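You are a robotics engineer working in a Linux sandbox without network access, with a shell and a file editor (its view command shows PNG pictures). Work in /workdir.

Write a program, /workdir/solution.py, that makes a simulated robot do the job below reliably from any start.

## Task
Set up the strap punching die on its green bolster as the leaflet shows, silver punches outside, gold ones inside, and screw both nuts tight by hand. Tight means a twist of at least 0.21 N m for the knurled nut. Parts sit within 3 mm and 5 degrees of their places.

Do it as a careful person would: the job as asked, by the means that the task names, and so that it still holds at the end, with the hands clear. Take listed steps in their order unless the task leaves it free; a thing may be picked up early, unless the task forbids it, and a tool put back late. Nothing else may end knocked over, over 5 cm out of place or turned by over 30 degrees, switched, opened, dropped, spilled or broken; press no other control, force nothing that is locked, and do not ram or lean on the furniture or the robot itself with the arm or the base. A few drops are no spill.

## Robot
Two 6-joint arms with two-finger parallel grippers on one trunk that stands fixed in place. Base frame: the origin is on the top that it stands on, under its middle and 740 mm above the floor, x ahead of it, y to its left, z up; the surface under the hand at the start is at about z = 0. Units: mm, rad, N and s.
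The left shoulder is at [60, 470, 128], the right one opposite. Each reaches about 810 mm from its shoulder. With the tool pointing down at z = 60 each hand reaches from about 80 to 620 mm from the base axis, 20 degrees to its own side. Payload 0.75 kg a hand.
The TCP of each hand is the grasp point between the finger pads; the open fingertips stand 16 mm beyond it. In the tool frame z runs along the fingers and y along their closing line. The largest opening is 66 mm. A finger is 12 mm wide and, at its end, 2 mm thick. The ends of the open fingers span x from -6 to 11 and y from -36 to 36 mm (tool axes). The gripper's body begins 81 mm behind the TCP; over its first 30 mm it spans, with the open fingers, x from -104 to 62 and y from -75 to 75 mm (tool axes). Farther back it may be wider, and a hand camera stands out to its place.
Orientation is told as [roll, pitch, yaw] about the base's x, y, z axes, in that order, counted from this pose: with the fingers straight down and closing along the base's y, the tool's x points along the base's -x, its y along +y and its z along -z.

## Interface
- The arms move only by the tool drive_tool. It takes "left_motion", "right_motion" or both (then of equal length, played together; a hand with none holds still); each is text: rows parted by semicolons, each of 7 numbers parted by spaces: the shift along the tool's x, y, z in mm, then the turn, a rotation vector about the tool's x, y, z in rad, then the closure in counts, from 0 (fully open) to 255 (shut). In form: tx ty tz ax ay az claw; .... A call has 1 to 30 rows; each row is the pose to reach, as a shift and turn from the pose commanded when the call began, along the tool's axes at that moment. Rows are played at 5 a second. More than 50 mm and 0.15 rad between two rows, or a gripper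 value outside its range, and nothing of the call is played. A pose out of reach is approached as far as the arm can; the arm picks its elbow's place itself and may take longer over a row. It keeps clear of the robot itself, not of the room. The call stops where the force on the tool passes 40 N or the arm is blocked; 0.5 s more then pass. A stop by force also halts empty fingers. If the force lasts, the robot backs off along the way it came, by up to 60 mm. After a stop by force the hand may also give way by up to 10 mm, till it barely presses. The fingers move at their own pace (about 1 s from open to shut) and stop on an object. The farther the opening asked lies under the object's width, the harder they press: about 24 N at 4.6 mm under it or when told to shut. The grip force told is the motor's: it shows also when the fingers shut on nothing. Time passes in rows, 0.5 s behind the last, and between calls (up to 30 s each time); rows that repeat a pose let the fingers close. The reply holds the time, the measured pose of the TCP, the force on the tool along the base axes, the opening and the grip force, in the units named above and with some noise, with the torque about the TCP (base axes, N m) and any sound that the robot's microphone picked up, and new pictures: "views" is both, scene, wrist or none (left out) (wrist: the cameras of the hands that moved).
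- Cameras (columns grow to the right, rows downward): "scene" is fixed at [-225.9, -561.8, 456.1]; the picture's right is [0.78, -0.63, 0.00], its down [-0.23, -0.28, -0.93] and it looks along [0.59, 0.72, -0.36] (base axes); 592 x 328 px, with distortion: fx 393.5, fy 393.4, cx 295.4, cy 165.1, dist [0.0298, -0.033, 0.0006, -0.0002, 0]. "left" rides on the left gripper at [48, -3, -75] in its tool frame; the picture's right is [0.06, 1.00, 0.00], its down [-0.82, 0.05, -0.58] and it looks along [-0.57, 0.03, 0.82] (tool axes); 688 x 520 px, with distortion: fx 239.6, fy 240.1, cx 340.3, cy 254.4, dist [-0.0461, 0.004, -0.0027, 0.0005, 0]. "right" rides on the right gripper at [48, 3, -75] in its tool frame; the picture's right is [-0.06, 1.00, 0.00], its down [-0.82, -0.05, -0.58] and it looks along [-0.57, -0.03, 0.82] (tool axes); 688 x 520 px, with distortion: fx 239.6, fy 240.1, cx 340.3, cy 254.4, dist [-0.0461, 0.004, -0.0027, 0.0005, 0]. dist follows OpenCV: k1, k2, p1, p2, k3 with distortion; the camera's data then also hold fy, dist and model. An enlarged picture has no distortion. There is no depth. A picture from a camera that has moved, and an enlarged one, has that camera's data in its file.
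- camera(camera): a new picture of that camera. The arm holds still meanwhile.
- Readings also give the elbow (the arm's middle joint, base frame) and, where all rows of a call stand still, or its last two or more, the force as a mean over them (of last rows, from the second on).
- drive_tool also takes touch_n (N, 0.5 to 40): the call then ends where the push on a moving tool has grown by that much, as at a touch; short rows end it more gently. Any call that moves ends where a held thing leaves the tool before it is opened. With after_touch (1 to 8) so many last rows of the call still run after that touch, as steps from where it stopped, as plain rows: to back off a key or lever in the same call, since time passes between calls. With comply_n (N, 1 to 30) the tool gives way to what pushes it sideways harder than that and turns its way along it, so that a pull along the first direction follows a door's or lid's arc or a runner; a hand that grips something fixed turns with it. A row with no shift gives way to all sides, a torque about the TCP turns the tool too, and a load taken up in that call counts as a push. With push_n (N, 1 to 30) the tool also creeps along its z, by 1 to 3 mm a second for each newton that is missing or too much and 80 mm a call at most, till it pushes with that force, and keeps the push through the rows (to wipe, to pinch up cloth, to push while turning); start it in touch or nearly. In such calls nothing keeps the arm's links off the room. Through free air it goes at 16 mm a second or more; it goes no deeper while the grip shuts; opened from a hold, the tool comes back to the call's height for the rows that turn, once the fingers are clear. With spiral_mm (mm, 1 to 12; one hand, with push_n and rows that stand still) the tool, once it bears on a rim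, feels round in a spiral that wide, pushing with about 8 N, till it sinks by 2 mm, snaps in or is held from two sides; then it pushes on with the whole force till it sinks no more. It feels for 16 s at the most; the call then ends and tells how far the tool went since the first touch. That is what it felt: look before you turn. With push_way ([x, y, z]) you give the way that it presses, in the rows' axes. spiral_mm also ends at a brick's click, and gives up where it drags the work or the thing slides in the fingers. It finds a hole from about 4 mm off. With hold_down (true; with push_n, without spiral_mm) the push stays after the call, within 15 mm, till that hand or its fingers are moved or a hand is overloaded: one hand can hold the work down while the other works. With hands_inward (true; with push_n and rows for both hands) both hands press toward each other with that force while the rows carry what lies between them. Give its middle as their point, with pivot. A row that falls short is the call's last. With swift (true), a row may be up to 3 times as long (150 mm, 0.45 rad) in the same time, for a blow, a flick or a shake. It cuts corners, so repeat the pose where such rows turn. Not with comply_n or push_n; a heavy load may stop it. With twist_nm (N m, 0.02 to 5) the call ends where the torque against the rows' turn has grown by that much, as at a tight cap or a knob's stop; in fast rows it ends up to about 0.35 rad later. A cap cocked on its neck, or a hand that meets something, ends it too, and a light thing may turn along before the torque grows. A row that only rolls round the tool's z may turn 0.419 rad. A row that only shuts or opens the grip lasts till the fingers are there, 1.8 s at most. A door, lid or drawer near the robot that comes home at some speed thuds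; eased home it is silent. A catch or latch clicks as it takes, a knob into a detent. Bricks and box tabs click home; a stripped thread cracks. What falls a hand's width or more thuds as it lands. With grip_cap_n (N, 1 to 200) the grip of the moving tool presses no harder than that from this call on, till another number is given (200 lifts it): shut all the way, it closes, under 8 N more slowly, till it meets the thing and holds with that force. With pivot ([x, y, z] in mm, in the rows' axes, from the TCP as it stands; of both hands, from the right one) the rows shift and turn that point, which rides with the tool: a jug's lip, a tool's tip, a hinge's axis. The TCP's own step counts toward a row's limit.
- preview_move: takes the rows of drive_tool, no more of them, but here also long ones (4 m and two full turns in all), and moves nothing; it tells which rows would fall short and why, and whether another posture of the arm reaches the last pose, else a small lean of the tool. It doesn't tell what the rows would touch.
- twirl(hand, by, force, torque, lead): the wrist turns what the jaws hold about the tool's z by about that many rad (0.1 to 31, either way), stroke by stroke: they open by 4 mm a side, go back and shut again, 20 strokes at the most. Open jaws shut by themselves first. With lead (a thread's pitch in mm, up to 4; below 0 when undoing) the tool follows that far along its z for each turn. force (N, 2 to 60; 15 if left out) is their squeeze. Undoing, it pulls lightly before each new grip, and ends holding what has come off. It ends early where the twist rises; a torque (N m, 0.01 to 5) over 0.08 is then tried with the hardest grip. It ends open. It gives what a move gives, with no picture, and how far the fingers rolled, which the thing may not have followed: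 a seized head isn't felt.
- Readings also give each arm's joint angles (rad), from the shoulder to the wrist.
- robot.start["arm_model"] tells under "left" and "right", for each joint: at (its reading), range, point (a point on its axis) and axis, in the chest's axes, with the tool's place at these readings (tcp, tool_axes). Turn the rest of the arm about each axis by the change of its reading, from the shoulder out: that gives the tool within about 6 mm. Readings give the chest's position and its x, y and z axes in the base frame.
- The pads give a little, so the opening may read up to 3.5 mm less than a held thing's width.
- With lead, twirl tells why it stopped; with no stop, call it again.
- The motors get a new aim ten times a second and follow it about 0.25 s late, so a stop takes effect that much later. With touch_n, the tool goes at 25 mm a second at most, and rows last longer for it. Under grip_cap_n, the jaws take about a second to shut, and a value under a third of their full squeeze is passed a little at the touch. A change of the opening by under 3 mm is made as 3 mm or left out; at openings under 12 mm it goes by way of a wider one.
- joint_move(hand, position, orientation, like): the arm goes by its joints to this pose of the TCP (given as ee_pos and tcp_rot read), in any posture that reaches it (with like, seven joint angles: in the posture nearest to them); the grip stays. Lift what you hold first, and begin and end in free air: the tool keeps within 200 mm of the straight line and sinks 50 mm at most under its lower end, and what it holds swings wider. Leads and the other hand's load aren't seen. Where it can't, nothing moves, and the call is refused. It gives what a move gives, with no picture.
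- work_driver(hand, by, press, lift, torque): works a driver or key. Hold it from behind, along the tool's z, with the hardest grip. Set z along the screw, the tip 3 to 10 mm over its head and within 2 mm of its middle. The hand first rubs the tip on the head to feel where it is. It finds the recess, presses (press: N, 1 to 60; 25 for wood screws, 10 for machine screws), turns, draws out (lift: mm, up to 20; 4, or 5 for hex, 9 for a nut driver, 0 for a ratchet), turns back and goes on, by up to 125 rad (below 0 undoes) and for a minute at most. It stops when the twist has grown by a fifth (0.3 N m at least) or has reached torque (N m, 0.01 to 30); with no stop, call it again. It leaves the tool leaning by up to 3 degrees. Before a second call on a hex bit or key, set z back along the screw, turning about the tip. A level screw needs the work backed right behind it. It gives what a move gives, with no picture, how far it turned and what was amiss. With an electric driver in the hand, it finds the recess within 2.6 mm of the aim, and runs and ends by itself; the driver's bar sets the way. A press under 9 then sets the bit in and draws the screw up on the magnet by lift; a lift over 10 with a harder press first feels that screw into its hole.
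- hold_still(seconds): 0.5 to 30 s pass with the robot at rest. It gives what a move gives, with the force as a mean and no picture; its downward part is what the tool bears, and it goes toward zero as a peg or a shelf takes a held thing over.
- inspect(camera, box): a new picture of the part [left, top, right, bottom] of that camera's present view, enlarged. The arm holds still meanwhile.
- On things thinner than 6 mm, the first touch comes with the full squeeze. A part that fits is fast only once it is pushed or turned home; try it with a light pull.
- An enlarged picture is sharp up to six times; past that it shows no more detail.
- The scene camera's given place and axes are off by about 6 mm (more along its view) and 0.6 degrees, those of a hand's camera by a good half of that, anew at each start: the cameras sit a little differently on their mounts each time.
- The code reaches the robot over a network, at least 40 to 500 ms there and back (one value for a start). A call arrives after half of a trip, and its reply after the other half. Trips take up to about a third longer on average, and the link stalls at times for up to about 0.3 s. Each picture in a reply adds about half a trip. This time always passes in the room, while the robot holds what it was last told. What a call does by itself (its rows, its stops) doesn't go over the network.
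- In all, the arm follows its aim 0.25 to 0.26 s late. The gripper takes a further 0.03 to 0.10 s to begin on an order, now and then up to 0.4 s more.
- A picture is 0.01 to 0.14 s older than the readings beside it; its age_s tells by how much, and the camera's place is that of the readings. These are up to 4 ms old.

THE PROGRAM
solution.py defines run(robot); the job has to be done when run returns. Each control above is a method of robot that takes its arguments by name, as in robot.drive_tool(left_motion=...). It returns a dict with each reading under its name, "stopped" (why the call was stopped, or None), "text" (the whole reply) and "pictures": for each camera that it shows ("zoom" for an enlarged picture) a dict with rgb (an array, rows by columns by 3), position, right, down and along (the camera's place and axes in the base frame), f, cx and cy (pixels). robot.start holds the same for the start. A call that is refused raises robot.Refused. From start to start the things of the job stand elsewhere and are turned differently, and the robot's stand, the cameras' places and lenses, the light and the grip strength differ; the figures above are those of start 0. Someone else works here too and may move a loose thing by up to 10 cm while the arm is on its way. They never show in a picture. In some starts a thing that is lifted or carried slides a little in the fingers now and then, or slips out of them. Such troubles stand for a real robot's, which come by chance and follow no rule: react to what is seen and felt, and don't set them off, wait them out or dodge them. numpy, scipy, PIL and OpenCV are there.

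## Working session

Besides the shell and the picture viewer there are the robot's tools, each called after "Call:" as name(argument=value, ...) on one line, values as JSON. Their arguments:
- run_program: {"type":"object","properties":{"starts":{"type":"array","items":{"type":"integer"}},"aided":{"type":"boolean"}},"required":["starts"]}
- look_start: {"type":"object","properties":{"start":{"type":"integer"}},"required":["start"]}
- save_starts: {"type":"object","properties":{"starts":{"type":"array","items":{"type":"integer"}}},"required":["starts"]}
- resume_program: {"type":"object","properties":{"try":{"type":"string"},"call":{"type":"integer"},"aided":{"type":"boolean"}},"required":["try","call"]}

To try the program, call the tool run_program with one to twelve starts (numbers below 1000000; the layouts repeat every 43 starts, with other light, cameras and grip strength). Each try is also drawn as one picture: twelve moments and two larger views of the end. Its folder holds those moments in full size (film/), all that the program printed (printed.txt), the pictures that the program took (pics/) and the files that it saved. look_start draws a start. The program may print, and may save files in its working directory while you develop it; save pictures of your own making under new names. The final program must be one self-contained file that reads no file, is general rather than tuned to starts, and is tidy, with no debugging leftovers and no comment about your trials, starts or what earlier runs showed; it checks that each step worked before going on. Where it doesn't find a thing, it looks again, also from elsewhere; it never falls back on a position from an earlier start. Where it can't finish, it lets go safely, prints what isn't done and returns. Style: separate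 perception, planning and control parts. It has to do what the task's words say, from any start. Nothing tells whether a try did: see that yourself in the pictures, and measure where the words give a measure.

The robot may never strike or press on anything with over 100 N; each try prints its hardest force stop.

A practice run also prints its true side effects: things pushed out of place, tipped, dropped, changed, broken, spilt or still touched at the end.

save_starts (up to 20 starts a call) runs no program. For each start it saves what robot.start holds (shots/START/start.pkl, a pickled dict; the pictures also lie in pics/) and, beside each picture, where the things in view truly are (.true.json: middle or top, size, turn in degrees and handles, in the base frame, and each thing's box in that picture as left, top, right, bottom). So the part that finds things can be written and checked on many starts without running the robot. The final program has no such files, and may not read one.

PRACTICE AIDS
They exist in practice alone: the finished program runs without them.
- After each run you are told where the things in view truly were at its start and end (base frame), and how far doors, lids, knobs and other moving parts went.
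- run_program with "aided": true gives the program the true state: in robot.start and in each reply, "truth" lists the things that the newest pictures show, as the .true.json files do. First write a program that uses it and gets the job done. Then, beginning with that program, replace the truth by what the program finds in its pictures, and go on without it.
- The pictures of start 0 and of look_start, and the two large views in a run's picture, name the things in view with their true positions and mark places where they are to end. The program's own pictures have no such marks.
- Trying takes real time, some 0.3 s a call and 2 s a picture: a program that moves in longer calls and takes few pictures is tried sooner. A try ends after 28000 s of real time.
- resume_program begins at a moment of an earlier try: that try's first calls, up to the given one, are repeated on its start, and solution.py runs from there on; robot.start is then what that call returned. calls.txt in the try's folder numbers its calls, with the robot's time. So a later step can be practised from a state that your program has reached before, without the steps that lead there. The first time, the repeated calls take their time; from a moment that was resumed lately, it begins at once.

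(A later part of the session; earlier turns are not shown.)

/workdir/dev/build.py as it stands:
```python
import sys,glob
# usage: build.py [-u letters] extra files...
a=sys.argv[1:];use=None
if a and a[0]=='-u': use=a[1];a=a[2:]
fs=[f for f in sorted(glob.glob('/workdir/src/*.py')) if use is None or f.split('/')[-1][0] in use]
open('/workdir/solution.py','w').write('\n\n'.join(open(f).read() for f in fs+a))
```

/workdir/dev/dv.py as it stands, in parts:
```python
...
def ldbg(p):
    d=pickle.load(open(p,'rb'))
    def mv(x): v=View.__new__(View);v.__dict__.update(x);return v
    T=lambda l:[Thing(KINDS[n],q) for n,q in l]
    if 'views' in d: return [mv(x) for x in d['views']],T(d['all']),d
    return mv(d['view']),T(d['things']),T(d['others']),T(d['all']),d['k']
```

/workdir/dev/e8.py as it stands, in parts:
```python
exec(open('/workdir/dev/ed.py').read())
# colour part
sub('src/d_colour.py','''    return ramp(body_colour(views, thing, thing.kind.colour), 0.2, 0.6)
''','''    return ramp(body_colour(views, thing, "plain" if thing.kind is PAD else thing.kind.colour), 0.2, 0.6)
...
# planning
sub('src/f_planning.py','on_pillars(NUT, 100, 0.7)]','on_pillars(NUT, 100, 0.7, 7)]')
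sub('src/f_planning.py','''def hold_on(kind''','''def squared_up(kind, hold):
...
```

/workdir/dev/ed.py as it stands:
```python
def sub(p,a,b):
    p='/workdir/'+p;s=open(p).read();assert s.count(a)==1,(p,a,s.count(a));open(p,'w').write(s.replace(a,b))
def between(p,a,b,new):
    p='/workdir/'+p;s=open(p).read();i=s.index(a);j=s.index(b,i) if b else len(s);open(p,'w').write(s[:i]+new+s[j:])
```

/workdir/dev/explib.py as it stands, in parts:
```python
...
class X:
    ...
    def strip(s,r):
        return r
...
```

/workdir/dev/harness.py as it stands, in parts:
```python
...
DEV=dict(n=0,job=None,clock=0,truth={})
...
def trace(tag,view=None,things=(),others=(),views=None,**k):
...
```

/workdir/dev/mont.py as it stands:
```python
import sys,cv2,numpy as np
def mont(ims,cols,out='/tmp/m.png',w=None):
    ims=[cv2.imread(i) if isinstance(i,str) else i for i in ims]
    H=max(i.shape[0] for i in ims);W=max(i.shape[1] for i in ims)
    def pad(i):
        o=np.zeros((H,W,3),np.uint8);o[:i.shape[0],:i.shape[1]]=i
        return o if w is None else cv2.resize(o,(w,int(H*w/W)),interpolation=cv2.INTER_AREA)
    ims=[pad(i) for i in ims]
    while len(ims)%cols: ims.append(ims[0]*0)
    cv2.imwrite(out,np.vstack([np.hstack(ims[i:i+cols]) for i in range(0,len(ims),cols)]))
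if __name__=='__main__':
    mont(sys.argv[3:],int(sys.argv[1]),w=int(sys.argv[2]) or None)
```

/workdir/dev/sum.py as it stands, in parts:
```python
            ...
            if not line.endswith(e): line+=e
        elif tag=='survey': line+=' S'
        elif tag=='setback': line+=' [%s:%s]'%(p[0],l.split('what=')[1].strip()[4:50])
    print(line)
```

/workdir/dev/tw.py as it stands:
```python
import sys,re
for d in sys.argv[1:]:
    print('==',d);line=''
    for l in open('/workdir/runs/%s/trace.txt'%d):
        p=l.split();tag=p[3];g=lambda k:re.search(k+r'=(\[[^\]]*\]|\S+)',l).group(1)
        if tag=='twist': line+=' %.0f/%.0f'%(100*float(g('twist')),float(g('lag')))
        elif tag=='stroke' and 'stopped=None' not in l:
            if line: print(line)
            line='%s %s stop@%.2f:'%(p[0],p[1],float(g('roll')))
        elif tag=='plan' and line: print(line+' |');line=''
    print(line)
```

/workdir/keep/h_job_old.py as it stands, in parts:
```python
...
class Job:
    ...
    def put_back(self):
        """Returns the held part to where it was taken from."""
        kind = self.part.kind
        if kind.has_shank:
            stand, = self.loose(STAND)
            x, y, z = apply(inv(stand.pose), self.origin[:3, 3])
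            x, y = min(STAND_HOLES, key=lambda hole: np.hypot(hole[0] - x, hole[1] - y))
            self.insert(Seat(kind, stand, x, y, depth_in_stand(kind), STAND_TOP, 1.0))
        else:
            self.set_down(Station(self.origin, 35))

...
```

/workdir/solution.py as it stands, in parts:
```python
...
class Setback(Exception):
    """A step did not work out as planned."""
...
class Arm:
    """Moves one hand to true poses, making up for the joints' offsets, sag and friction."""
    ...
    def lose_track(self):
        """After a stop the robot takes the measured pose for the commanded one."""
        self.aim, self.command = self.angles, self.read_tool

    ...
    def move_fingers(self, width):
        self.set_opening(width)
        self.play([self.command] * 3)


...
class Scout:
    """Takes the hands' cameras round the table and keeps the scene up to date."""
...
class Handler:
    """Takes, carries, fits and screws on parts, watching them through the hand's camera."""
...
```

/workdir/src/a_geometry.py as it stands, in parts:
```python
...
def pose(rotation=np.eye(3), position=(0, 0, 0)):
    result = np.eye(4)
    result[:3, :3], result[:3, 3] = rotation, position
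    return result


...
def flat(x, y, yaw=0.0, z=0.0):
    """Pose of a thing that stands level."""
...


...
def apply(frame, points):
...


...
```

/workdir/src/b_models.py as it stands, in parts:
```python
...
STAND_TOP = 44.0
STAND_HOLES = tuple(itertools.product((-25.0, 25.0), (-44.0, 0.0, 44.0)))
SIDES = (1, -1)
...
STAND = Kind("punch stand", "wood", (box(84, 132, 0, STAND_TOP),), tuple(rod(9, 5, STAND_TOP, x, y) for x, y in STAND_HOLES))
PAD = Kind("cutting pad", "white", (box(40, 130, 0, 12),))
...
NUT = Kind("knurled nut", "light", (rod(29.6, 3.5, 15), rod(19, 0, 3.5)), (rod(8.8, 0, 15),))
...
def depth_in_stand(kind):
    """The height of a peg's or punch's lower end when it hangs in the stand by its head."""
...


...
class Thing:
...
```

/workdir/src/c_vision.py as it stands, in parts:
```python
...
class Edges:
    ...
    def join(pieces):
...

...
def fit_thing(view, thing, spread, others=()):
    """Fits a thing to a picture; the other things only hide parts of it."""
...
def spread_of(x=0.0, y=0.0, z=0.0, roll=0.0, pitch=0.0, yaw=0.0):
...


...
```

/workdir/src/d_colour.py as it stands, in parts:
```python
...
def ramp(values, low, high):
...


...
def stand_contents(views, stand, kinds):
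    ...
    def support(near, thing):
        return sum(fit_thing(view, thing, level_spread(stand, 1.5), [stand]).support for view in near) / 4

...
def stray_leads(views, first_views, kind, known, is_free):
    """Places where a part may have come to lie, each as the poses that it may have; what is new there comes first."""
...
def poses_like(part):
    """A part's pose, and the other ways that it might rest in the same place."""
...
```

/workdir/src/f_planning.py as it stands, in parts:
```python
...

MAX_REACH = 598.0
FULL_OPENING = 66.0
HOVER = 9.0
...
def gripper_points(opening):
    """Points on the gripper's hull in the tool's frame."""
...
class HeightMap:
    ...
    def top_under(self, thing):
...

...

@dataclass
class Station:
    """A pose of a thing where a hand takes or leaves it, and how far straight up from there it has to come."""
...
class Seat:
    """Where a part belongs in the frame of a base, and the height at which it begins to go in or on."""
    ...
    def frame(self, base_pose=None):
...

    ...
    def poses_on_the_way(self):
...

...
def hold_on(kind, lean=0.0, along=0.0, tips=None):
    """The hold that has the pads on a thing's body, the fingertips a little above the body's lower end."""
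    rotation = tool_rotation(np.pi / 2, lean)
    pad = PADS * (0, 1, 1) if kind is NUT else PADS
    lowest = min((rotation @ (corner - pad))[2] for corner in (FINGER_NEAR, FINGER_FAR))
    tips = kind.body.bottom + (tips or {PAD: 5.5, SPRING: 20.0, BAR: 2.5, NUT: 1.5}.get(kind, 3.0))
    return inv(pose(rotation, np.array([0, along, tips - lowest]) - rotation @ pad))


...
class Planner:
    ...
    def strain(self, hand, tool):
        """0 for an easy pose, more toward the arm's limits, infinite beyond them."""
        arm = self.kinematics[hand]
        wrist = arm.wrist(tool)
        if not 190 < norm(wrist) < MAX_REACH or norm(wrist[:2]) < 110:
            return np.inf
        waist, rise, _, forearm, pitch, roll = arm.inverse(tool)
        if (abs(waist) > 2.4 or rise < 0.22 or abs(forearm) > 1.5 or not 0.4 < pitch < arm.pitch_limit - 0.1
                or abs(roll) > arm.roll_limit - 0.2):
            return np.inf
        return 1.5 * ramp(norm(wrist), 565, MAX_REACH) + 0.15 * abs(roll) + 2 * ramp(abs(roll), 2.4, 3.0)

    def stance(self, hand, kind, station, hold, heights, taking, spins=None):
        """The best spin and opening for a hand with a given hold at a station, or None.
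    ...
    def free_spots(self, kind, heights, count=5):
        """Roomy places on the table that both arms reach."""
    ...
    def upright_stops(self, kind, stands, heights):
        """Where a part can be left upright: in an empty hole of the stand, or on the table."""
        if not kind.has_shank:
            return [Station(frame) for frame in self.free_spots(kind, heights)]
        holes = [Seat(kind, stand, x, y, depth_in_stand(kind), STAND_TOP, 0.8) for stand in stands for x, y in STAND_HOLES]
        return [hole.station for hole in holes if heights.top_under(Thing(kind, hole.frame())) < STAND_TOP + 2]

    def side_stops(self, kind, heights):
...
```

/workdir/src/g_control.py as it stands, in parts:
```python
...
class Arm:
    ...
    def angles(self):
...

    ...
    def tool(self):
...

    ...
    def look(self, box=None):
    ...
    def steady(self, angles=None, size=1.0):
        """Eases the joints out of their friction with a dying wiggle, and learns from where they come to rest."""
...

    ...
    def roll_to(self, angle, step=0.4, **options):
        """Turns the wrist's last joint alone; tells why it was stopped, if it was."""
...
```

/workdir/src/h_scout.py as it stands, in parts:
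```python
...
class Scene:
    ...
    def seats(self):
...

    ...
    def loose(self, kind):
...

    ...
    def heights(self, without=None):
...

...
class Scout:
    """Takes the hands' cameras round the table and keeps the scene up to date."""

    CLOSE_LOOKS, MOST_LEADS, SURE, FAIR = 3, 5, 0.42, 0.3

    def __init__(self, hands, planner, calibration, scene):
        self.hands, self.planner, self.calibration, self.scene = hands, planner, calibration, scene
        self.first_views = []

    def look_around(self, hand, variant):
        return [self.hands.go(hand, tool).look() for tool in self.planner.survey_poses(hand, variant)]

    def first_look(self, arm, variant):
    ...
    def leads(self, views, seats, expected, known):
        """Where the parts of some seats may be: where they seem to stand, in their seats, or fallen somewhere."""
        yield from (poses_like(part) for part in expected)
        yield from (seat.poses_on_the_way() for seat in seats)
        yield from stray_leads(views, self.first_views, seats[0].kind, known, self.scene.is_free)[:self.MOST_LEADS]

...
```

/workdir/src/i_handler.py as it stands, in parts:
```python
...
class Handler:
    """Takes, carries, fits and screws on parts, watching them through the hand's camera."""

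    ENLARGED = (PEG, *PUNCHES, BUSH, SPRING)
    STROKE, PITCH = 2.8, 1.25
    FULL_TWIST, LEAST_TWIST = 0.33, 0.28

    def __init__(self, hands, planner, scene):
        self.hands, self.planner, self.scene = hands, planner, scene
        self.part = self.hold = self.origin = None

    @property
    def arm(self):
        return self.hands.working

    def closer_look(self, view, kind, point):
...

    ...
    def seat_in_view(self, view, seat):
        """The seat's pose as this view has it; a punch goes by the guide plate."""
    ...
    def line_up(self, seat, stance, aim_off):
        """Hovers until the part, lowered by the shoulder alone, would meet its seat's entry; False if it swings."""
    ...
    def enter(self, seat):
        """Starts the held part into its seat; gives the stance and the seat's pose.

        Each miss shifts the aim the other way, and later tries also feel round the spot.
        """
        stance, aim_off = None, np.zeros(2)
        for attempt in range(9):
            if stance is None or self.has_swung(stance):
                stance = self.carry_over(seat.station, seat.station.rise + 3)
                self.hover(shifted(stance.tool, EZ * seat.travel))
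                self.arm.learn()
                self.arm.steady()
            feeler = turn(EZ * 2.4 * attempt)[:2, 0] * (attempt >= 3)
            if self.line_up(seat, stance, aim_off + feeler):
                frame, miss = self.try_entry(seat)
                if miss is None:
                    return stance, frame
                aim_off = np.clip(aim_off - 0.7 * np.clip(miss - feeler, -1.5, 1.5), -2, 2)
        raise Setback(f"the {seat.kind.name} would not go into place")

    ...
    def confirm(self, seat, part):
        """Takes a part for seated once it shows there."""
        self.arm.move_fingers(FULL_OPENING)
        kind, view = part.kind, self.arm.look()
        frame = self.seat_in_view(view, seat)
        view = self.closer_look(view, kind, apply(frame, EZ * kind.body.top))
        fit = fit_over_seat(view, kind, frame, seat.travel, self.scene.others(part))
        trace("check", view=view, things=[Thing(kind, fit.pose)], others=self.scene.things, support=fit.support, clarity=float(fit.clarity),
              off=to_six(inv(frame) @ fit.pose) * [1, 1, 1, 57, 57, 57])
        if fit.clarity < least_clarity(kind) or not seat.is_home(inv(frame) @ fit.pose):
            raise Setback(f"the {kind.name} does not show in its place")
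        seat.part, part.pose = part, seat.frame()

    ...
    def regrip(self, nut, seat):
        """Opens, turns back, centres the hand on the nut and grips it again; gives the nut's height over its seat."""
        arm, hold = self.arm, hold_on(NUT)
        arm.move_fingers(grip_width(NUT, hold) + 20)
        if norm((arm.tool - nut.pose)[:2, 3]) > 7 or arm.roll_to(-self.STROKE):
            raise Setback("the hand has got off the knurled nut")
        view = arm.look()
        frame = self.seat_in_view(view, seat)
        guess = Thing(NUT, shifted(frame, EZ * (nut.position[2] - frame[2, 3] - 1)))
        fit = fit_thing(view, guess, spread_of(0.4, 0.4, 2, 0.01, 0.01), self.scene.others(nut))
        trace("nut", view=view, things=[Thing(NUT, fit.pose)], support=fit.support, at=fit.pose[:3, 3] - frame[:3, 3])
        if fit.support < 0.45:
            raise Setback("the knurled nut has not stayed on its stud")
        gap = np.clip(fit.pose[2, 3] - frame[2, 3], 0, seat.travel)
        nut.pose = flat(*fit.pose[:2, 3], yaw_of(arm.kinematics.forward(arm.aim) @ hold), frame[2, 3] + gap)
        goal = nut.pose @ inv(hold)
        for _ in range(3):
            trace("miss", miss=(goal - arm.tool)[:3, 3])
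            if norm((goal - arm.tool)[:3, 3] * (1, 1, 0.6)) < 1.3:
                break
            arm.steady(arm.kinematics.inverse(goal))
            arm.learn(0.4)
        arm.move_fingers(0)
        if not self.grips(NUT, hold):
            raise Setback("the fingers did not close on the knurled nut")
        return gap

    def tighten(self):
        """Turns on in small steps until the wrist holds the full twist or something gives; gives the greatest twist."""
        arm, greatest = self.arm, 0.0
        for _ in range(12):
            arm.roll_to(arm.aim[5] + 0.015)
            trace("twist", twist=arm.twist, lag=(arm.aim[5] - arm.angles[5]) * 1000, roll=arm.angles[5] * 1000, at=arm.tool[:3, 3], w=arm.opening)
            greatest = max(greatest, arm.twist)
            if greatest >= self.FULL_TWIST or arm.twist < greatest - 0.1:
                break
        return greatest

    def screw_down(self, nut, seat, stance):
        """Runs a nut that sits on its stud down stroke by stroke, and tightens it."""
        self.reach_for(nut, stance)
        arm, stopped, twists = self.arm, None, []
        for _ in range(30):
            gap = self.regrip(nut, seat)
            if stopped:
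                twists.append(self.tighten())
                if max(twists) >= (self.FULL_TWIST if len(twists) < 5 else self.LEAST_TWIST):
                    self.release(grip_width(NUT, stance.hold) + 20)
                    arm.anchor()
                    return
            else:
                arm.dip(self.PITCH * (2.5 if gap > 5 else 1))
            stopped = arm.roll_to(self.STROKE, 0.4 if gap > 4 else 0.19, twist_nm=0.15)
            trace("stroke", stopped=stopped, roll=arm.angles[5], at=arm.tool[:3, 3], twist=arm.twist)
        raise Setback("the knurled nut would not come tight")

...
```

View /tmp/m.png

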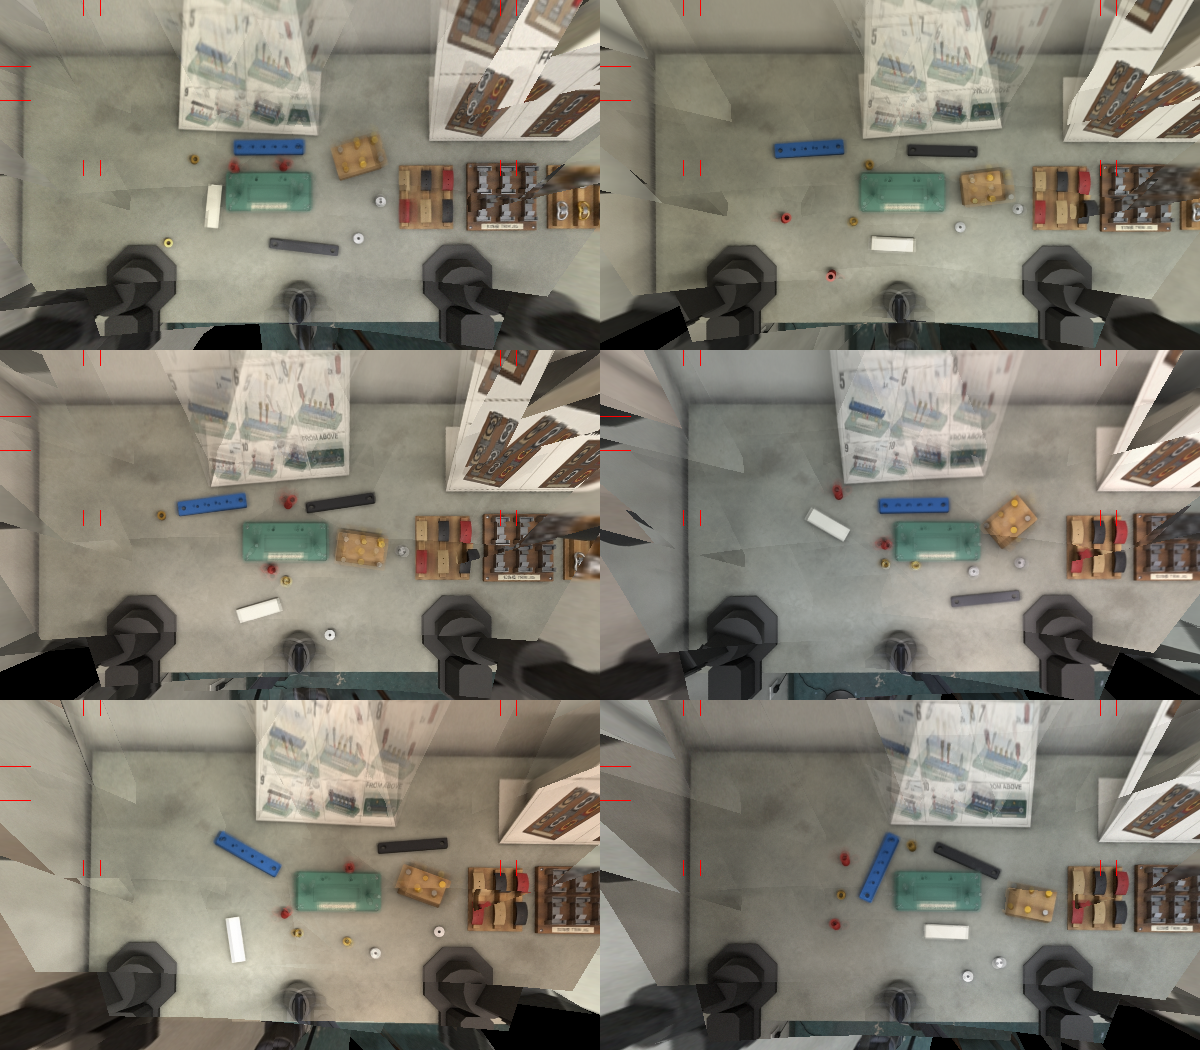

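```bash
cd /workdir && cat > /tmp/e.py <<'E'
exec(open('/workdir/dev/ed.py').read())
# walls
sub('src/f_planning.py','MAX_REACH = 598.0\n','MAX_REACH, HALF_WIDTH = 598.0, 610.0\n')
sub('src/f_planning.py','''"""0 for an easy pose, more toward the arm's limits, infinite beyond them."""''','''"""0 for an easy pose, more toward the arm's limits, infinite beyond them or beyond the workplace's sides."""''')
sub('src/f_planning.py','''            return np.inf
        return 1.5 * ramp(norm(wrist)''','''            return np.inf
        elbow_y = arm.shoulder[1] + arm.upper * np.cos(rise) * np.sin(waist)
        if max(abs(elbow_y) + 45, np.abs(gripper_points(FULL_OPENING) @ tool[1, :3] + tool[1, 3]).max()) > HALF_WIDTH:
            return np.inf
        return 1.5 * ramp(norm(wrist)''')
# pad hold
sub('src/f_planning.py','{PAD: 5.5,','{PAD: 7.0,')
# stand contents
sub('src/d_colour.py','.support for view in near) / 4','.support for view in near) / max(len(near), 1)')
# leads
sub('src/h_scout.py','3, 5, 0.42, 0.3\n','3, 5, 0.42, 0.36\n')
sub('src/h_scout.py','''where they seem to stand, in their seats, or fallen somewhere."""
        yield from (poses_like(part) for part in expected)
        yield from (seat.poses_on_the_way() for seat in seats)
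        yield from stray_leads(views, self.first_views, seats[0].kind, known,''','''where they seem to stand, in their seats, in the stand, or astray."""
        kind = seats[0].kind
        yield from (poses_like(part) for part in expected)
        yield from (seat.poses_on_the_way() for seat in seats)
        holes = empty_holes(kind, self.scene.loose(STAND), self.scene.heights())
        yield from [[hole.frame() for hole in holes]] if holes else []
        yield from stray_leads(views, self.first_views, kind, known,''')
sub('src/f_planning.py','''        if not kind.has_shank:
            return [Station(frame) for frame in self.free_spots(kind, heights)]
        holes = [Seat(kind, stand, x, y, depth_in_stand(kind), STAND_TOP, 0.8) for stand in stands for x, y in STAND_HOLES]
        return [hole.station for hole in holes if heights.top_under(Thing(kind, hole.frame())) < STAND_TOP + 2]
''','''        if kind.has_shank:
            return [hole.station for hole in empty_holes(kind, stands, heights)]
        return [Station(frame) for frame in self.free_spots(kind, heights)]
''')
sub('src/f_planning.py','''@dataclass
class Stance:''','''def empty_holes(kind, stands, heights):
    """The seats that the stand offers to a peg or punch."""
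    holes = [Seat(kind, stand, x, y, depth_in_stand(kind), STAND_TOP, 0.8) for stand in stands for x, y in STAND_HOLES]
    return [hole for hole in holes if kind.has_shank and heights.top_under(Thing(kind, hole.frame())) < STAND_TOP + 2]


@dataclass
class Stance:''')
# nut: entry
sub('src/i_handler.py','''                self.arm.steady()
            feeler =''','''                self.arm.steady()
            sighting = (inv(seat.frame()) @ stance.tool)[:2, 0] * self.NUT_SIGHTING * (seat.kind is NUT)
            feeler =''')
sub('src/i_handler.py','self.line_up(seat, stance, aim_off + feeler)','self.line_up(seat, stance, sighting + aim_off + feeler)')
sub('src/i_handler.py','np.clip(miss - feeler, -1.5, 1.5)','np.clip(miss - sighting - feeler, -1.5, 1.5)')
sub('src/i_handler.py','''    FULL_TWIST, LEAST_TWIST = 0.33, 0.28
''','''    NUT_SIGHTING = -0.9
    FULL_TWIST, LEAST_TWIST = 0.32, 0.28
''')
between('src/i_handler.py','    def tighten(self):','    def screw_down','''    def tighten(self):
        """Turns on in small steps until the wrist holds the full twist; gives the greatest twist that it held."""
        arm, twists = self.arm, [0.0]
        while len(twists) < 36 and np.mean(twists[-2:]) < self.FULL_TWIST and arm.aim[5] < arm.kinematics.roll_limit - 0.1:
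            arm.roll_to(arm.aim[5] + 0.02)
            trace("twist", twist=arm.twist, lag=(arm.aim[5] - arm.angles[5]) * 1000, roll=arm.angles[5] * 1000, at=arm.tool[:3, 3], w=arm.opening)
            twists.append(arm.twist)
        return np.convolve(twists, (0.5, 0.5)).max()

''')
sub('src/i_handler.py','if len(twists) < 5 else','if len(twists) < 3 else')
E
python3 /tmp/e.py; python3 dev/tw.py 017_start0 017_start9 017_start6 2>&1 | cut -c1-220 | head -40; grep -h " nut \| check " runs/017_start{0,6,8}/trace.txt | cut -c1-130 | tail -50
```

```text
== 017_start0
324 c528 stop@1.63: 6/25 27/38 20/36 21/39 22/31 22/32 19/31 10/24
338 c545 stop@-2.44: 14/16 23/30 30/34 28/38 29/29 33/32 30/31 27/32 24/30 21/27
354 c564 stop@-2.30: 14/18 23/33 39/42 |
414 c656 stop@1.34: 9/22 27/37 33/42 31/47 33/46
== 017_start9
652 c919 stop@1.26: 10/28 19/41 32/49 30/45 29/48 30/45 28/41 21/40
666 c936 stop@-2.39: 9/26 22/41 40/54 |
731 c1029 stop@1.54: 8/44 18/50 22/58 26/61 17/59 17/58 11/45
742 c1042 stop@-2.54: 11/37 29/51 34/64
== 017_start6
347 c585 stop@1.54: 14/28 12/26 8/31 11/32 10/30 3/26
359 c600 stop@-2.52: 15/11 18/22 15/18 19/16 15/14 14/14 14/14 10/8 7/6
374 c617 stop@-2.48: 11/-7 14/1 16/3 19/2 25/8 11/4
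384 c629 stop@-2.44: 12/-3 18/7 26/19 26/13 14/9
393 c640 stop@-2.43: 9/-2 20/11 19/11 23/8 22/12 11/5
403 c652 stop@-2.42: 7/9 17/16 22/14 25/19 12/14
413 c664 stop@-1.93: 15/-3 21/10 19/7 21/15 16/9 20/10 18/7 15/8 12/3 2/-12
427 c680 stop@-2.46: 13/13 20/28 26/22 21/22 20/22 16/20 15/16
439 c694 stop@-1.89: 11/-5 17/10 20/4 20/8 17/-2 17/-2 14/4 13/-1 13/-6 15/-1 10/-7
454 c711 stop@-2.40: 5/16 26/31 22/37 21/28 19/28 21/30 17/29 18/25 18/24 12/16
470 c730 stop@-2.42: 4/-2 21/10 20/15 19/9 20/12 20/4 11/1 12/0 21/12 10/1
484 c746 stop@-2.36: |
514 c833 stop@-2.73: 11/31 24/40 25/43 17/37 22/41 25/44 21/40 18/39 18/40 17/36 13/35
531 c853 stop@-2.36: 9/10 19/22 35/35 |
653 c991 stop@1.54: 16/21 19/31 17/33 22/31 18/33 19/33 26/39 26/38 30/38 26/41 27/45 29/36
671 c1012 stop@-1.22: 10/8 12/11 18/16 22/19 22/27 23/25 26/28 27/36 35/40 |
711 c1095 stop@-2.72: 7/14 13/22 14/20 13/23 21/29 23/28 20/38 24/37 27/35 33/43 31/44 38/47
655 c994 t1750 nut support=0.93 at=[ 0.09 -0.13  1.44]
673 c1015 t1780 nut support=0.83 at=[-0.11 -0.09  1.71]
687 c1033 t1807 check support=0.99 clarity=0.71 off=[-0.2  -0.07  2.94 -0.79  1.52 -0.01]
688 c1033 t1807 setback what=the knurled nut does not show in its place
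696 c1063 t1855 found kind=knurled nut scores=[(0.25, 29, -363), (0.19, 482, -586), (0.15, 50, 11)]
701 c1076 t1885 plan kind=screw nut y=88.00 cost=0.00 how=right
707 c1088 t1908 nut support=0.87 at=[ 0.16  0.07 -0.42]
713 c1098 t1928 nut support=0.84 at=[ 0.09  0.05 -0.57]
730 c1119 t1958 check support=1.00 clarity=0.72 off=[ 0.27  0.17  0.6  -0.3   1.68 -0.  ]
13 c57 t113 found kind=knurled nut scores=[(0.91, 139, -225), (0.89, 202, -418), (0.34, 26, -356), (0.31, 79, 355)]
38 c100 t226 check support=1.00 clarity=0.76 off=[-0.4  -0.49 -0.92  0.29  0.05  0.07]
54 c128 t271 check support=0.97 clarity=0.62 off=[ 0.31  0.17 -0.58 -0.06 -0.99 -0.  ]
94 c180 t348 check support=0.97 clarity=0.62 off=[-0.25 -0.08 -0.43 -0.04 -1.01 -0.  ]
110 c208 t397 check support=0.89 clarity=0.60 off=[ 0.22 -0.21  0.24 -0.12 -0.15  0.02]
126 c235 t443 check support=0.88 clarity=0.57 off=[ 0.85  0.05  0.23 -0.13  0.1  -0.  ]
150 c279 t538 check support=1.00 clarity=0.76 off=[ 0.19 -0.4  -0.41  0.03 -0.48  0.27]
166 c306 t582 check support=0.83 clarity=0.47 off=[-0.4   0.12 -0.39 -0.    0.2  -0.  ]
183 c343 t637 found kind=knurled nut scores=[(0.91, 139, -224), (0.91, 202, -417), (0.35, 481, -602), (0.33, 56, 361)]
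203 c383 t716 check support=0.84 clarity=0.48 off=[ 0.03  0.41 -0.44  0.09  0.11  0.  ]
219 c408 t754 check support=0.95 clarity=0.52 off=[-0.46 -0.22 -0.12 -0.25  0.23  0.  ]
244 c443 t808 check support=0.91 clarity=0.52 off=[-0.04  0.09  0.13 -0.39  0.2  -0.  ]
260 c470 t852 check support=0.91 clarity=0.66 off=[ 0.68  1.6  -0.83 -0.26  0.18 -0.  ]
279 c502 t911 check support=0.89 clarity=0.59 off=[ 0.02 -0.41 -1.37 -0.12  0.52  0.  ]
304 c529 t957 check support=0.88 clarity=0.53 off=[ 0.18  0.33 -1.3   0.02  0.19 -0.06]
305 c529 t957 plan kind=knurled nut y=88.00 cost=0.41 to=[316.36 -25.64 100.  ] drag=False tilts=[0. 0.] how=('right', 0)
328 c557 t1011 plan kind=screw nut y=88.00 cost=0.00 how=right
334 c568 t1028 nut support=0.89 at=[-0.51 -0.67  7.84]
339 c575 t1044 nut support=0.82 at=[-0.22 -0.53  6.7 ]
343 c581 t1057 nut support=0.83 at=[ 0.01 -0.42  5.98]
348 c588 t1073 nut support=0.83 at=[-0.26 -0.5   4.63]
353 c595 t1089 nut support=0.76 at=[-0.19 -0.5   3.4 ]
359 c604 t1115 nut support=0.82 at=[ 0.02 -0.4   2.86]
363 c610 t1131 nut support=0.88 at=[ 0.01 -0.37  1.39]
367 c617 t1146 nut support=0.88 at=[ 0.03 -0.46  0.87]
381 c635 t1173 check support=1.00 clarity=0.75 off=[-0.26 -0.26 -0.16 -0.86  0.79 -0.  ]
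382 c635 t1173 plan kind=knurled nut y=-88.00 cost=1.64 to=[ 314.08 -201.63  100.  ] drag=False tilts=[0. 0.] how=('right', 11)
408 c666 t1239 plan kind=screw nut y=-88.00 cost=0.01 how=right
414 c676 t1252 nut support=0.81 at=[ 0.83 -0.71  6.81]
420 c684 t1271 nut support=0.82 at=[ 1.52 -0.68  5.68]
425 c691 t1288 nut support=0.37 at=[ 0.78 -0.51  1.09]
426 c691 t1288 setback what=the knurled nut has not stayed on its stud
434 c721 t1336 found kind=knurled nut scores=[(0.36, 481, -602), (0.33, 57, 364), (0.27, 55, -364)]
442 c744 t1381 plan kind=screw nut y=-88.00 cost=0.01 how=right
448 c755 t1400 nut support=0.81 at=[ 1.28 -0.69  4.57]
453 c762 t1417 nut support=0.80 at=[ 1.98 -0.86  2.76]
457 c768 t1435 nut support=0.81 at=[ 1.27 -0.77  2.02]
461 c774 t1452 nut support=0.83 at=[ 2.23 -0.75  0.54]
466 c781 t1475 nut support=0.81 at=[-0.57  0.12  1.59]
470 c788 t1492 nut support=0.87 at=[ 0.32 -0.18 -0.08]
479 c801 t1514 check support=0.99 clarity=0.71 off=[-0.48 -0.23 -0.41 -0.5   1.12  0.  ]
```

```bash
cd /workdir && cat > /tmp/a.py <<'E'
exec(open('/workdir/dev/dv.py').read())
for r in (0,7,2,6,8,9):
    for f in sorted(glob.glob('runs/017_start%d/dbg_*_check.pkl'%r)):
        v,ts,o,al,k=ldbg(f)
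        if ts[0].kind is NUT:
            p=apply(inv(al[0].pose),ts[0].position);p[1]=abs(p[1]);print(r,'check',(p-(0,88,100)).round(1),k['off'][:3].round(1))
    out=[];last=None
    for f in sorted(glob.glob('runs/017_start%d/dbg_*_nut.pkl'%r)):
        v,ts,o,al,k=ldbg(f);fr=min((al[0].pose@flat(0,s*88,0,100) for s in SIDES),key=lambda q:norm(q[:3,3]-ts[0].position))
        prev=ts[0].position if last is None or norm(last-ts[0].position)>30 else last
        fit=fit_thing(v,Thing(NUT,flat(*fr[:2,3],0,prev[2]-1)),spread_of(1.2,1.2,1.5,0.01,0.01),[t for t in al if t.kind is not NUT]);last=fit.pose[:3,3]
        out.append('%.2f(%.1f,%.1f,%.1f)'%(fit.support,*(last-fr[:3,3])))
    print('  ',' '.join(out))
E
python3 /tmp/a.py
```

```text
0 check [ 0.6 -0.8 -0.1] [ 0.   0.6 -0.6]
0 check [ 0.7  0.4 -0.7] [-0.1  0.6 -0.6]
   0.93(0.6,1.0,6.8) 0.92(0.4,0.8,5.9) 0.87(0.3,1.1,4.4) 0.87(0.5,0.8,3.7) 0.95(0.4,1.1,2.6) 0.92(0.6,0.7,1.5) 0.88(0.5,0.7,0.6) 0.89(0.5,1.0,-0.8) 0.91(0.5,0.6,-0.1) 0.84(0.4,0.8,-0.2) 0.88(1.0,0.4,6.4) 0.88(1.3,0.0,5.8) 0.86(1.2,0.5,4.1) 0.82(1.0,0.5,3.3) 0.88(0.7,0.2,2.3) 0.86(0.9,0.6,0.9) 0.86(1.0,0.4,-0.3) 0.84(0.8,0.6,-1.0)
7 check [-0.3 -0.3  0.5] [-0.5 -0.2 -0.5]
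7 check [-0.   0.8 -0.4] [-0.1  0.3 -0.5]
   0.86(0.1,-0.1,7.4) 0.84(-0.3,-0.1,6.4) 0.84(-0.3,-0.3,4.6) 0.78(-0.2,-0.0,3.7) 0.77(-0.2,-0.2,2.8) 0.83(-0.5,-0.4,1.1) 0.92(-0.5,-0.4,0.1) 0.85(-0.5,-0.3,-0.8) 0.93(-0.3,0.3,7.5) 0.89(-0.1,0.9,6.2) 0.93(0.0,0.6,5.5) 0.89(-0.0,0.6,4.2) 0.89(-0.2,1.1,2.7) 0.95(-0.0,0.7,2.0) 0.86(-0.2,0.7,0.8) 0.93(-0.5,1.3,-0.9) 0.86(-0.2,0.5,0.0) 0.89(-0.3,1.3,-1.3) 0.85(-0.4,1.0,-0.6)
2 check [-1.  -0.9  0.1] [0.4 0.7 0.9]
2 check [ 0.1  0.1 -0.5] [ 0.   0.5 -1.1]
   0.87(-0.6,1.0,7.9) 0.84(-0.6,0.9,7.1) 0.86(-0.6,1.3,6.1) 0.83(-0.8,1.2,4.7) 0.86(-0.5,1.2,3.9) 0.87(-0.6,1.0,2.7) 0.84(-0.5,1.2,1.3) 0.93(-0.3,1.0,0.7) 0.87(-0.9,0.9,0.1) 0.84(-0.9,0.9,-0.2) 0.87(-0.8,0.6,0.1) 0.93(-0.7,0.8,0.3) 0.89(0.2,-0.1,7.8) 0.85(-0.1,-0.1,6.7) 0.88(0.1,-0.3,5.8) 0.86(0.1,-0.5,4.9) 0.87(-0.2,-0.3,3.7) 0.88(0.2,-0.4,2.7) 0.87(0.2,-0.5,1.9) 0.87(-0.1,0.0,-0.2)
6 check [-0.3 -0.6  0.2] [-0.   0.6  1.9]
6 check [0.2 0.8 1.3] [-0.2 -0.1  2.9]
6 check [0.2 0.4 1.5] [0.3 0.2 0.6]
   0.83(-0.0,0.9,7.0) 0.81(-0.3,0.8,5.6) 0.80(-0.4,0.2,4.1) 0.71(0.0,0.8,3.6) 0.80(-0.2,0.8,2.6) 0.77(-0.0,0.6,1.5) 0.87(-0.2,0.7,0.3) 0.77(-0.6,0.2,-1.5) 0.73(-0.1,1.0,-0.7) 0.82(-0.2,0.6,-0.5) 0.76(-0.3,0.8,-0.4) 0.83(-0.0,0.6,-0.6) 0.80(-0.1,0.7,-0.7) 0.82(-0.1,0.8,-0.7) 0.84(-0.3,0.8,-0.6) 0.78(-0.1,0.6,-0.3) 0.77(0.0,0.8,-0.3) 0.83(-0.2,0.7,-0.8) 0.82(-0.3,0.8,-0.3) 0.80(-0.1,0.6,-0.6) 0.84(-0.1,0.7,-0.5) 0.80(0.0,0.9,-0.5) 0.75(0.1,0.3,8.0) 0.78(0.4,0.6,7.2) 0.75(0.5,0.6,5.9) 0.76(0.5,0.5,4.8) 0.72(0.5,0.6,3.7) 0.69(0.6,0.5,2.9) 0.77(0.4,0.5,1.8) 0.95(0.4,0.5,0.6) 0.87(0.3,0.3,0.4) 0.89(0.3,0.4,0.1) 0.84(0.2,0.5,0.0)
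8 check [-0.2 -0.7  0.2] [-0.3 -0.3 -0.2]
8 check [ 0.5  0.6 -0.2] [-0.5 -0.2 -0.4]
   0.90(-0.5,-1.1,6.7) 0.82(-0.4,-0.7,5.5) 0.79(0.1,-0.5,5.0) 0.86(-0.1,-1.0,3.6) 0.78(-0.0,-0.6,2.4) 0.82(0.2,-0.8,1.7) 0.84(-0.0,-0.8,0.4) 0.90(0.2,-0.8,0.0) 0.80(0.2,-0.7,6.8) 0.84(0.3,-0.7,5.9) 0.73(0.4,-0.4,4.8) 0.84(0.4,-0.8,4.7) 0.82(0.3,-0.9,3.2) 0.82(0.3,-0.9,2.1) 0.80(0.1,-0.8,1.2) 0.87(0.1,-0.6,-0.2) 0.89(0.4,-0.7,-0.4)
9 check [-0.8 -0.5 -0.1] [-0.6 -0.3 -0.4]
9 check [-0.2  0.1  0.4] [-0.  -0.1  0.7]
   0.87(-1.4,-0.9,6.8) 0.85(-1.2,-0.6,5.8) 0.82(-1.4,-0.7,4.2) 0.77(-0.8,-0.5,3.7) 0.88(-1.1,-0.8,2.5) 0.79(-1.3,-0.8,1.2) 0.89(-0.9,-0.6,0.3) 0.87(-0.8,-0.4,-0.2) 0.94(-1.0,-0.8,-0.8) 0.90(-0.6,-0.4,7.2) 0.85(-0.8,-0.7,6.1) 0.83(-1.0,-0.6,4.7) 0.85(-0.8,-0.6,3.5) 0.85(-1.0,-0.4,2.3) 0.88(-1.0,-0.6,0.7) 0.94(-1.0,-0.5,0.0) 0.90(-0.4,-0.3,-0.2) 0.92(-0.6,-0.3,-0.4)
```

```bash
cd /workdir && cat > /tmp/e.py <<'E'
exec(open('/workdir/dev/ed.py').read())
sub('src/i_handler.py',' and arm.aim[5] < arm.kinematics.roll_limit - 0.1:',':')
sub('src/i_handler.py','''        view = arm.look()
        frame = self.seat_in_view(view, seat)
        guess =''','''        view, frame = arm.look(), seat.frame()
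        guess =''')
sub('src/i_handler.py','spread_of(0.4, 0.4, 2, 0.01, 0.01)','spread_of(1.2, 1.2, 1.5, 0.01, 0.01)')
sub('src/i_handler.py','''        frame = self.seat_in_view(view, seat)
        view = self.closer_look(view, kind, apply(frame''','''        frame = seat.frame() if kind is NUT else self.seat_in_view(view, seat)
        view = self.closer_look(view, kind, apply(frame''')
E
python3 /tmp/e.py; cat dev/drop1.py; cat dev/t17.py; python3 dev/t15.py 2>&1 | cut -c1-260
```

```text
def run(robot):
    DEV['start']=robot.start;j=DEV['job']=Job(Spy(robot));j.take_stock(j.calibrate())
    rng=np.random.default_rng(int(robot.start['left_ee_pos'][0]*10))
    for i,kind in enumerate((SILVER_PUNCH,PEG,GOLD_PUNCH,SILVER_PUNCH,SPRING,BUSH,NUT)):
        try:
            part=j.loose(kind)[0];seat=[s for s in j.seats if s.kind is kind][int(part.position[1]<0)]
            h=j.heights(part);leg=j.planner.transfer(kind,j.source(part,h),j.source(part,h),h,carrying_holds(kind))
            j.pick_up(part,leg.take);arm=j.arm
            t=shifted(arm.tool,EZ*rng.uniform(5,40));arm.glide(t)
            if i in(2,3): 
                s=j.loose(STAND)[0].position;d=unit((np.array([200,np.sign(s[1])*200,0])-s)*(1,1,0));arm.glide(shifted(t,d*rng.uniform(90,130)))
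            if i>4: arm.glide(t@pose(turn(EY*0.7*(1 if i==5 else -1))))
            arm.move_fingers(FULL_OPENING);j.part=None;j.things.remove(part)
            arm.glide(shifted(arm.tool,EZ*50));arm.look()
        except Exception as e: print(kind.name,repr(e));j.arm.anchor();j.part=None
    views=[];truth={}
    for hand in HANDS:
        side=SIDES[HANDS.index(hand)]
        for x,y,z,lean in j.SURVEY:
            views.append(j.look_from(hand,pose(tool_rotation(0,lean),(x,y*side,z))))
            truth[len(views)]=j.arm.reading.get('truth')
    trace('survey',views=views);pickle.dump(truth,open('truth.pkl','wb'))
import sys,re,glob,collections
import numpy as np
np.set_printoptions(precision=1,suppress=True,linewidth=200)
S=collections.defaultdict(list)
for d in sorted(glob.glob(sys.argv[1])):
    for l in open(d+'/trace.txt'):
        p=l.split();g=lambda k:re.search(k+r'=(\[[^\]]*\]|\S+)',l).group(1);v=lambda k:np.array([float(x) for x in g(k).strip('[]').split()])
        if p[3]=='plan': kind=re.search(r'kind=(\S+ \S+)',l).group(1)
        if p[3]=='seat': S[kind].append(v('off'));off=v('off')
        if p[3]=='dip' and kind in sys.argv[2:]: print(d[5:8]+d[14:],p[0],kind,'d',g('depth'),'at',v('at')[:2],'tilt',g('tilt'),'seat off',off,'F',g('force'))
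for k,a in S.items(): a=np.array(a);print(k,len(a),'|off| 50/90/100',np.percentile(np.linalg.norm(a[:,:2],axis=1),[50,90,100]),'z',np.percentile(abs(a[:,2]),[50,90,100]))
[[0, 0, 0, 0, 0, 0], [-34, -34, -34, -34, -34, -34], [31, 31, 31, 31, 31, 31], [0, 0, 0, 0, 0, 0], [34, 34, 34, 34, 34, 34], [-31, -31, -31, -31, -31, -31]]
runs/016_start2 ['bolster', 'punch stand', 'silver punch', 'gauge peg', 'gold punch', 'gauge peg', 'gold punch', 'silver punch', 'guide plate', 'cutting pad', 'striker bar', 'die spring', 'die spring', 'spacer bush', 'knurled nut']
   spacer bush 1 [357. 414.  12.] 90 6s 2s l c4.6 lean 0>0 to [285. 247.  12.] tilt 90 | l c0.4 lean 35>54 to [ 135. -165.    0.] tilt 0 | l c2.8 lean 24>24 to [315. 130.  22.] tilt 0 seat
   knurled nut 16 [ 291. -258.    9.] 0 20s 1s r c11.7 lean 24>24 to [170. -30.   0.] tilt 0 | l c0.4 lean 0>0 to [315. 130. 100.] tilt 0 seat
runs/016_start6 ['bolster', 'punch stand', 'silver punch', 'gold punch', 'gauge peg', 'gold punch', 'silver punch', 'guide plate', 'cutting pad', 'striker bar', 'die spring', 'die spring', 'spacer bush', 'knurled nut', 'knurled nut']
   gauge peg 3 [214. -20.  22.] 0 10s 0s r c0.2 lean 0>0 to [359. -71.   8.] tilt 0 seat
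   spacer bush 2 [213. -18.  12.] 90 5s 1s r c1.7 lean 35>54 to [ 90. 120.   0.] tilt 0 | l c1.2 lean 11>11 to [317. -23.  22.] tilt 0 seat
runs/016_start8 ['bolster', 'punch stand', 'silver punch', 'gauge peg', 'gauge peg', 'gold punch', 'guide plate', 'cutting pad', 'striker bar', 'die spring', 'die spring', 'spacer bush', 'knurled nut', 'knurled nut']
   silver punch 19 [ 306. -260.   48.] 0 27s 0s r c0.5 lean 0>0 to [316. -66.  30.] tilt 0 seat
   gold punch 5 [ 217. -176.    8.] 84 31s 0s l c0.8 lean 39>45 to [316. -98.  30.] tilt 0 seat
   spacer bush 2 [183. -54.  12.] 90 7s 2s r c4.9 lean 0>0 to [156.  54.  12.] tilt 90 | l c0.5 lean 35>54 to [  90. -105.    0.] tilt 0 | r c0.7 lean 0>0 to [317. -26.  22.] tilt 0 seat
runs/016_start9 ['bolster', 'punch stand', 'gauge peg', 'gold punch', 'guide plate', 'cutting pad', 'striker bar', 'die spring', 'die spring', 'spacer bush', 'spacer bush', 'knurled nut', 'knurled nut']
   silver punch 21 [ 275. -264.   48.] 0 36s 0s r c0.5 lean 0>0 to [317. -65.  30.] tilt 0 seat
   silver punch 21 [ 295. -410.   52.] 84 36s 0s r c5.1 lean 48>35 to [317. -65.  30.] tilt 0 seat
   gauge peg 3 [ 253. -412.   52.] 90 14s 2s r c10.0 lean 36>36 to [106. -89.   8.] tilt 90 | r c0.3 lean 35>54 to [ 313. -352.   30.] tilt 0 seat | r c0.2 lean 0>0 to [359. -74.   8.] tilt 0 seat
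   gold punch 5 [  99. -213.    8.] 84 24s 2s r c6.6 lean 5>5 to [ 386. -371.    3.] tilt 84 | r c0.3 lean 39>45 to [317. -97.  30.] tilt 0 seat
```

```bash
cd /workdir && cat > dev/drop2.py <<'E'
# dev only: lets some parts fall on the way, to exercise the recovery
_carry=Handler.carry_over;_follow=Arm.follow;_call=Arm.call;_search=Scout.search
DROP=dict(rng=None,done=set(),share=None,seen=[],name=None)
NAMES={'silver punch':'wide hole punch','gold punch':'fine hole punch'}
CHANCE=dict(peg=.5,bush=.45,punch=.45,spring=.45,nut=.45,pad=.3,plate=.3,bar=.3)
def carry_over(s,station,height):
    if DROP['rng'] is None: DROP['rng']=np.random.default_rng(int(abs(DEV['start']['left_ee_pos'][0]*10+DEV['start']['right_ee_pos'][1]*1000)))
    k=s.part.kind
    if k not in DROP['done']:
        DROP['done'].add(k)
        if DROP['rng'].random()<CHANCE[k.name.split()[1]]: DROP['share']=DROP['rng'].uniform(.1,.75);DROP['name']=NAMES.get(k.name,k.name)
    return _carry(s,station,height)
def follow(s,path):
    if DROP['share'] is None: return _follow(s,path)
    n=max(1,int(len(path)*DROP['share']));DROP['share']=None;_follow(s,path[:n]);s.move_fingers(s.opening+9);s.move_fingers(0)
    trace('setback',what='the DROP at %s'%s.tool[:3,3].round());s.lose_track();raise Setback('dropped on purpose')
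def call(s,name,**k):
    r=_call(s,name,**k)
    for t in r.get('truth') or []:
        c=t.get('centre')
        if t['name']==DROP['name'] and c and not any(norm(np.array(c)-o)<3 for o in DROP['seen']): DROP['seen'].append(np.array(c))
    return r
def search(s,seats,attempt):
    DROP['seen']=[]
    try: _search(s,seats,attempt)
    finally: trace('truth',at=' '.join(','.join('%.0f'%x for x in c) for c in DROP['seen']))
Handler.carry_over=carry_over;Arm.follow=follow;Arm.call=call;Scout.search=search
E
python3 - <<'E'
exec(open('/workdir/dev/ed.py').read())
sub('dev/sum.py',"        elif tag=='survey'","        elif tag=='truth': line+=' {%s}'%l.split('at=')[1].strip()\n        elif tag=='survey'")
sub('dev/sum.py',"        elif tag=='setback':","        elif tag=='setback' and 'purpose' not in l:")
E
python3 dev/build.py dev/harness.py dev/drop2.py && python3 -c "exec(open('solution.py').read())"
```

```text
(no output)
```

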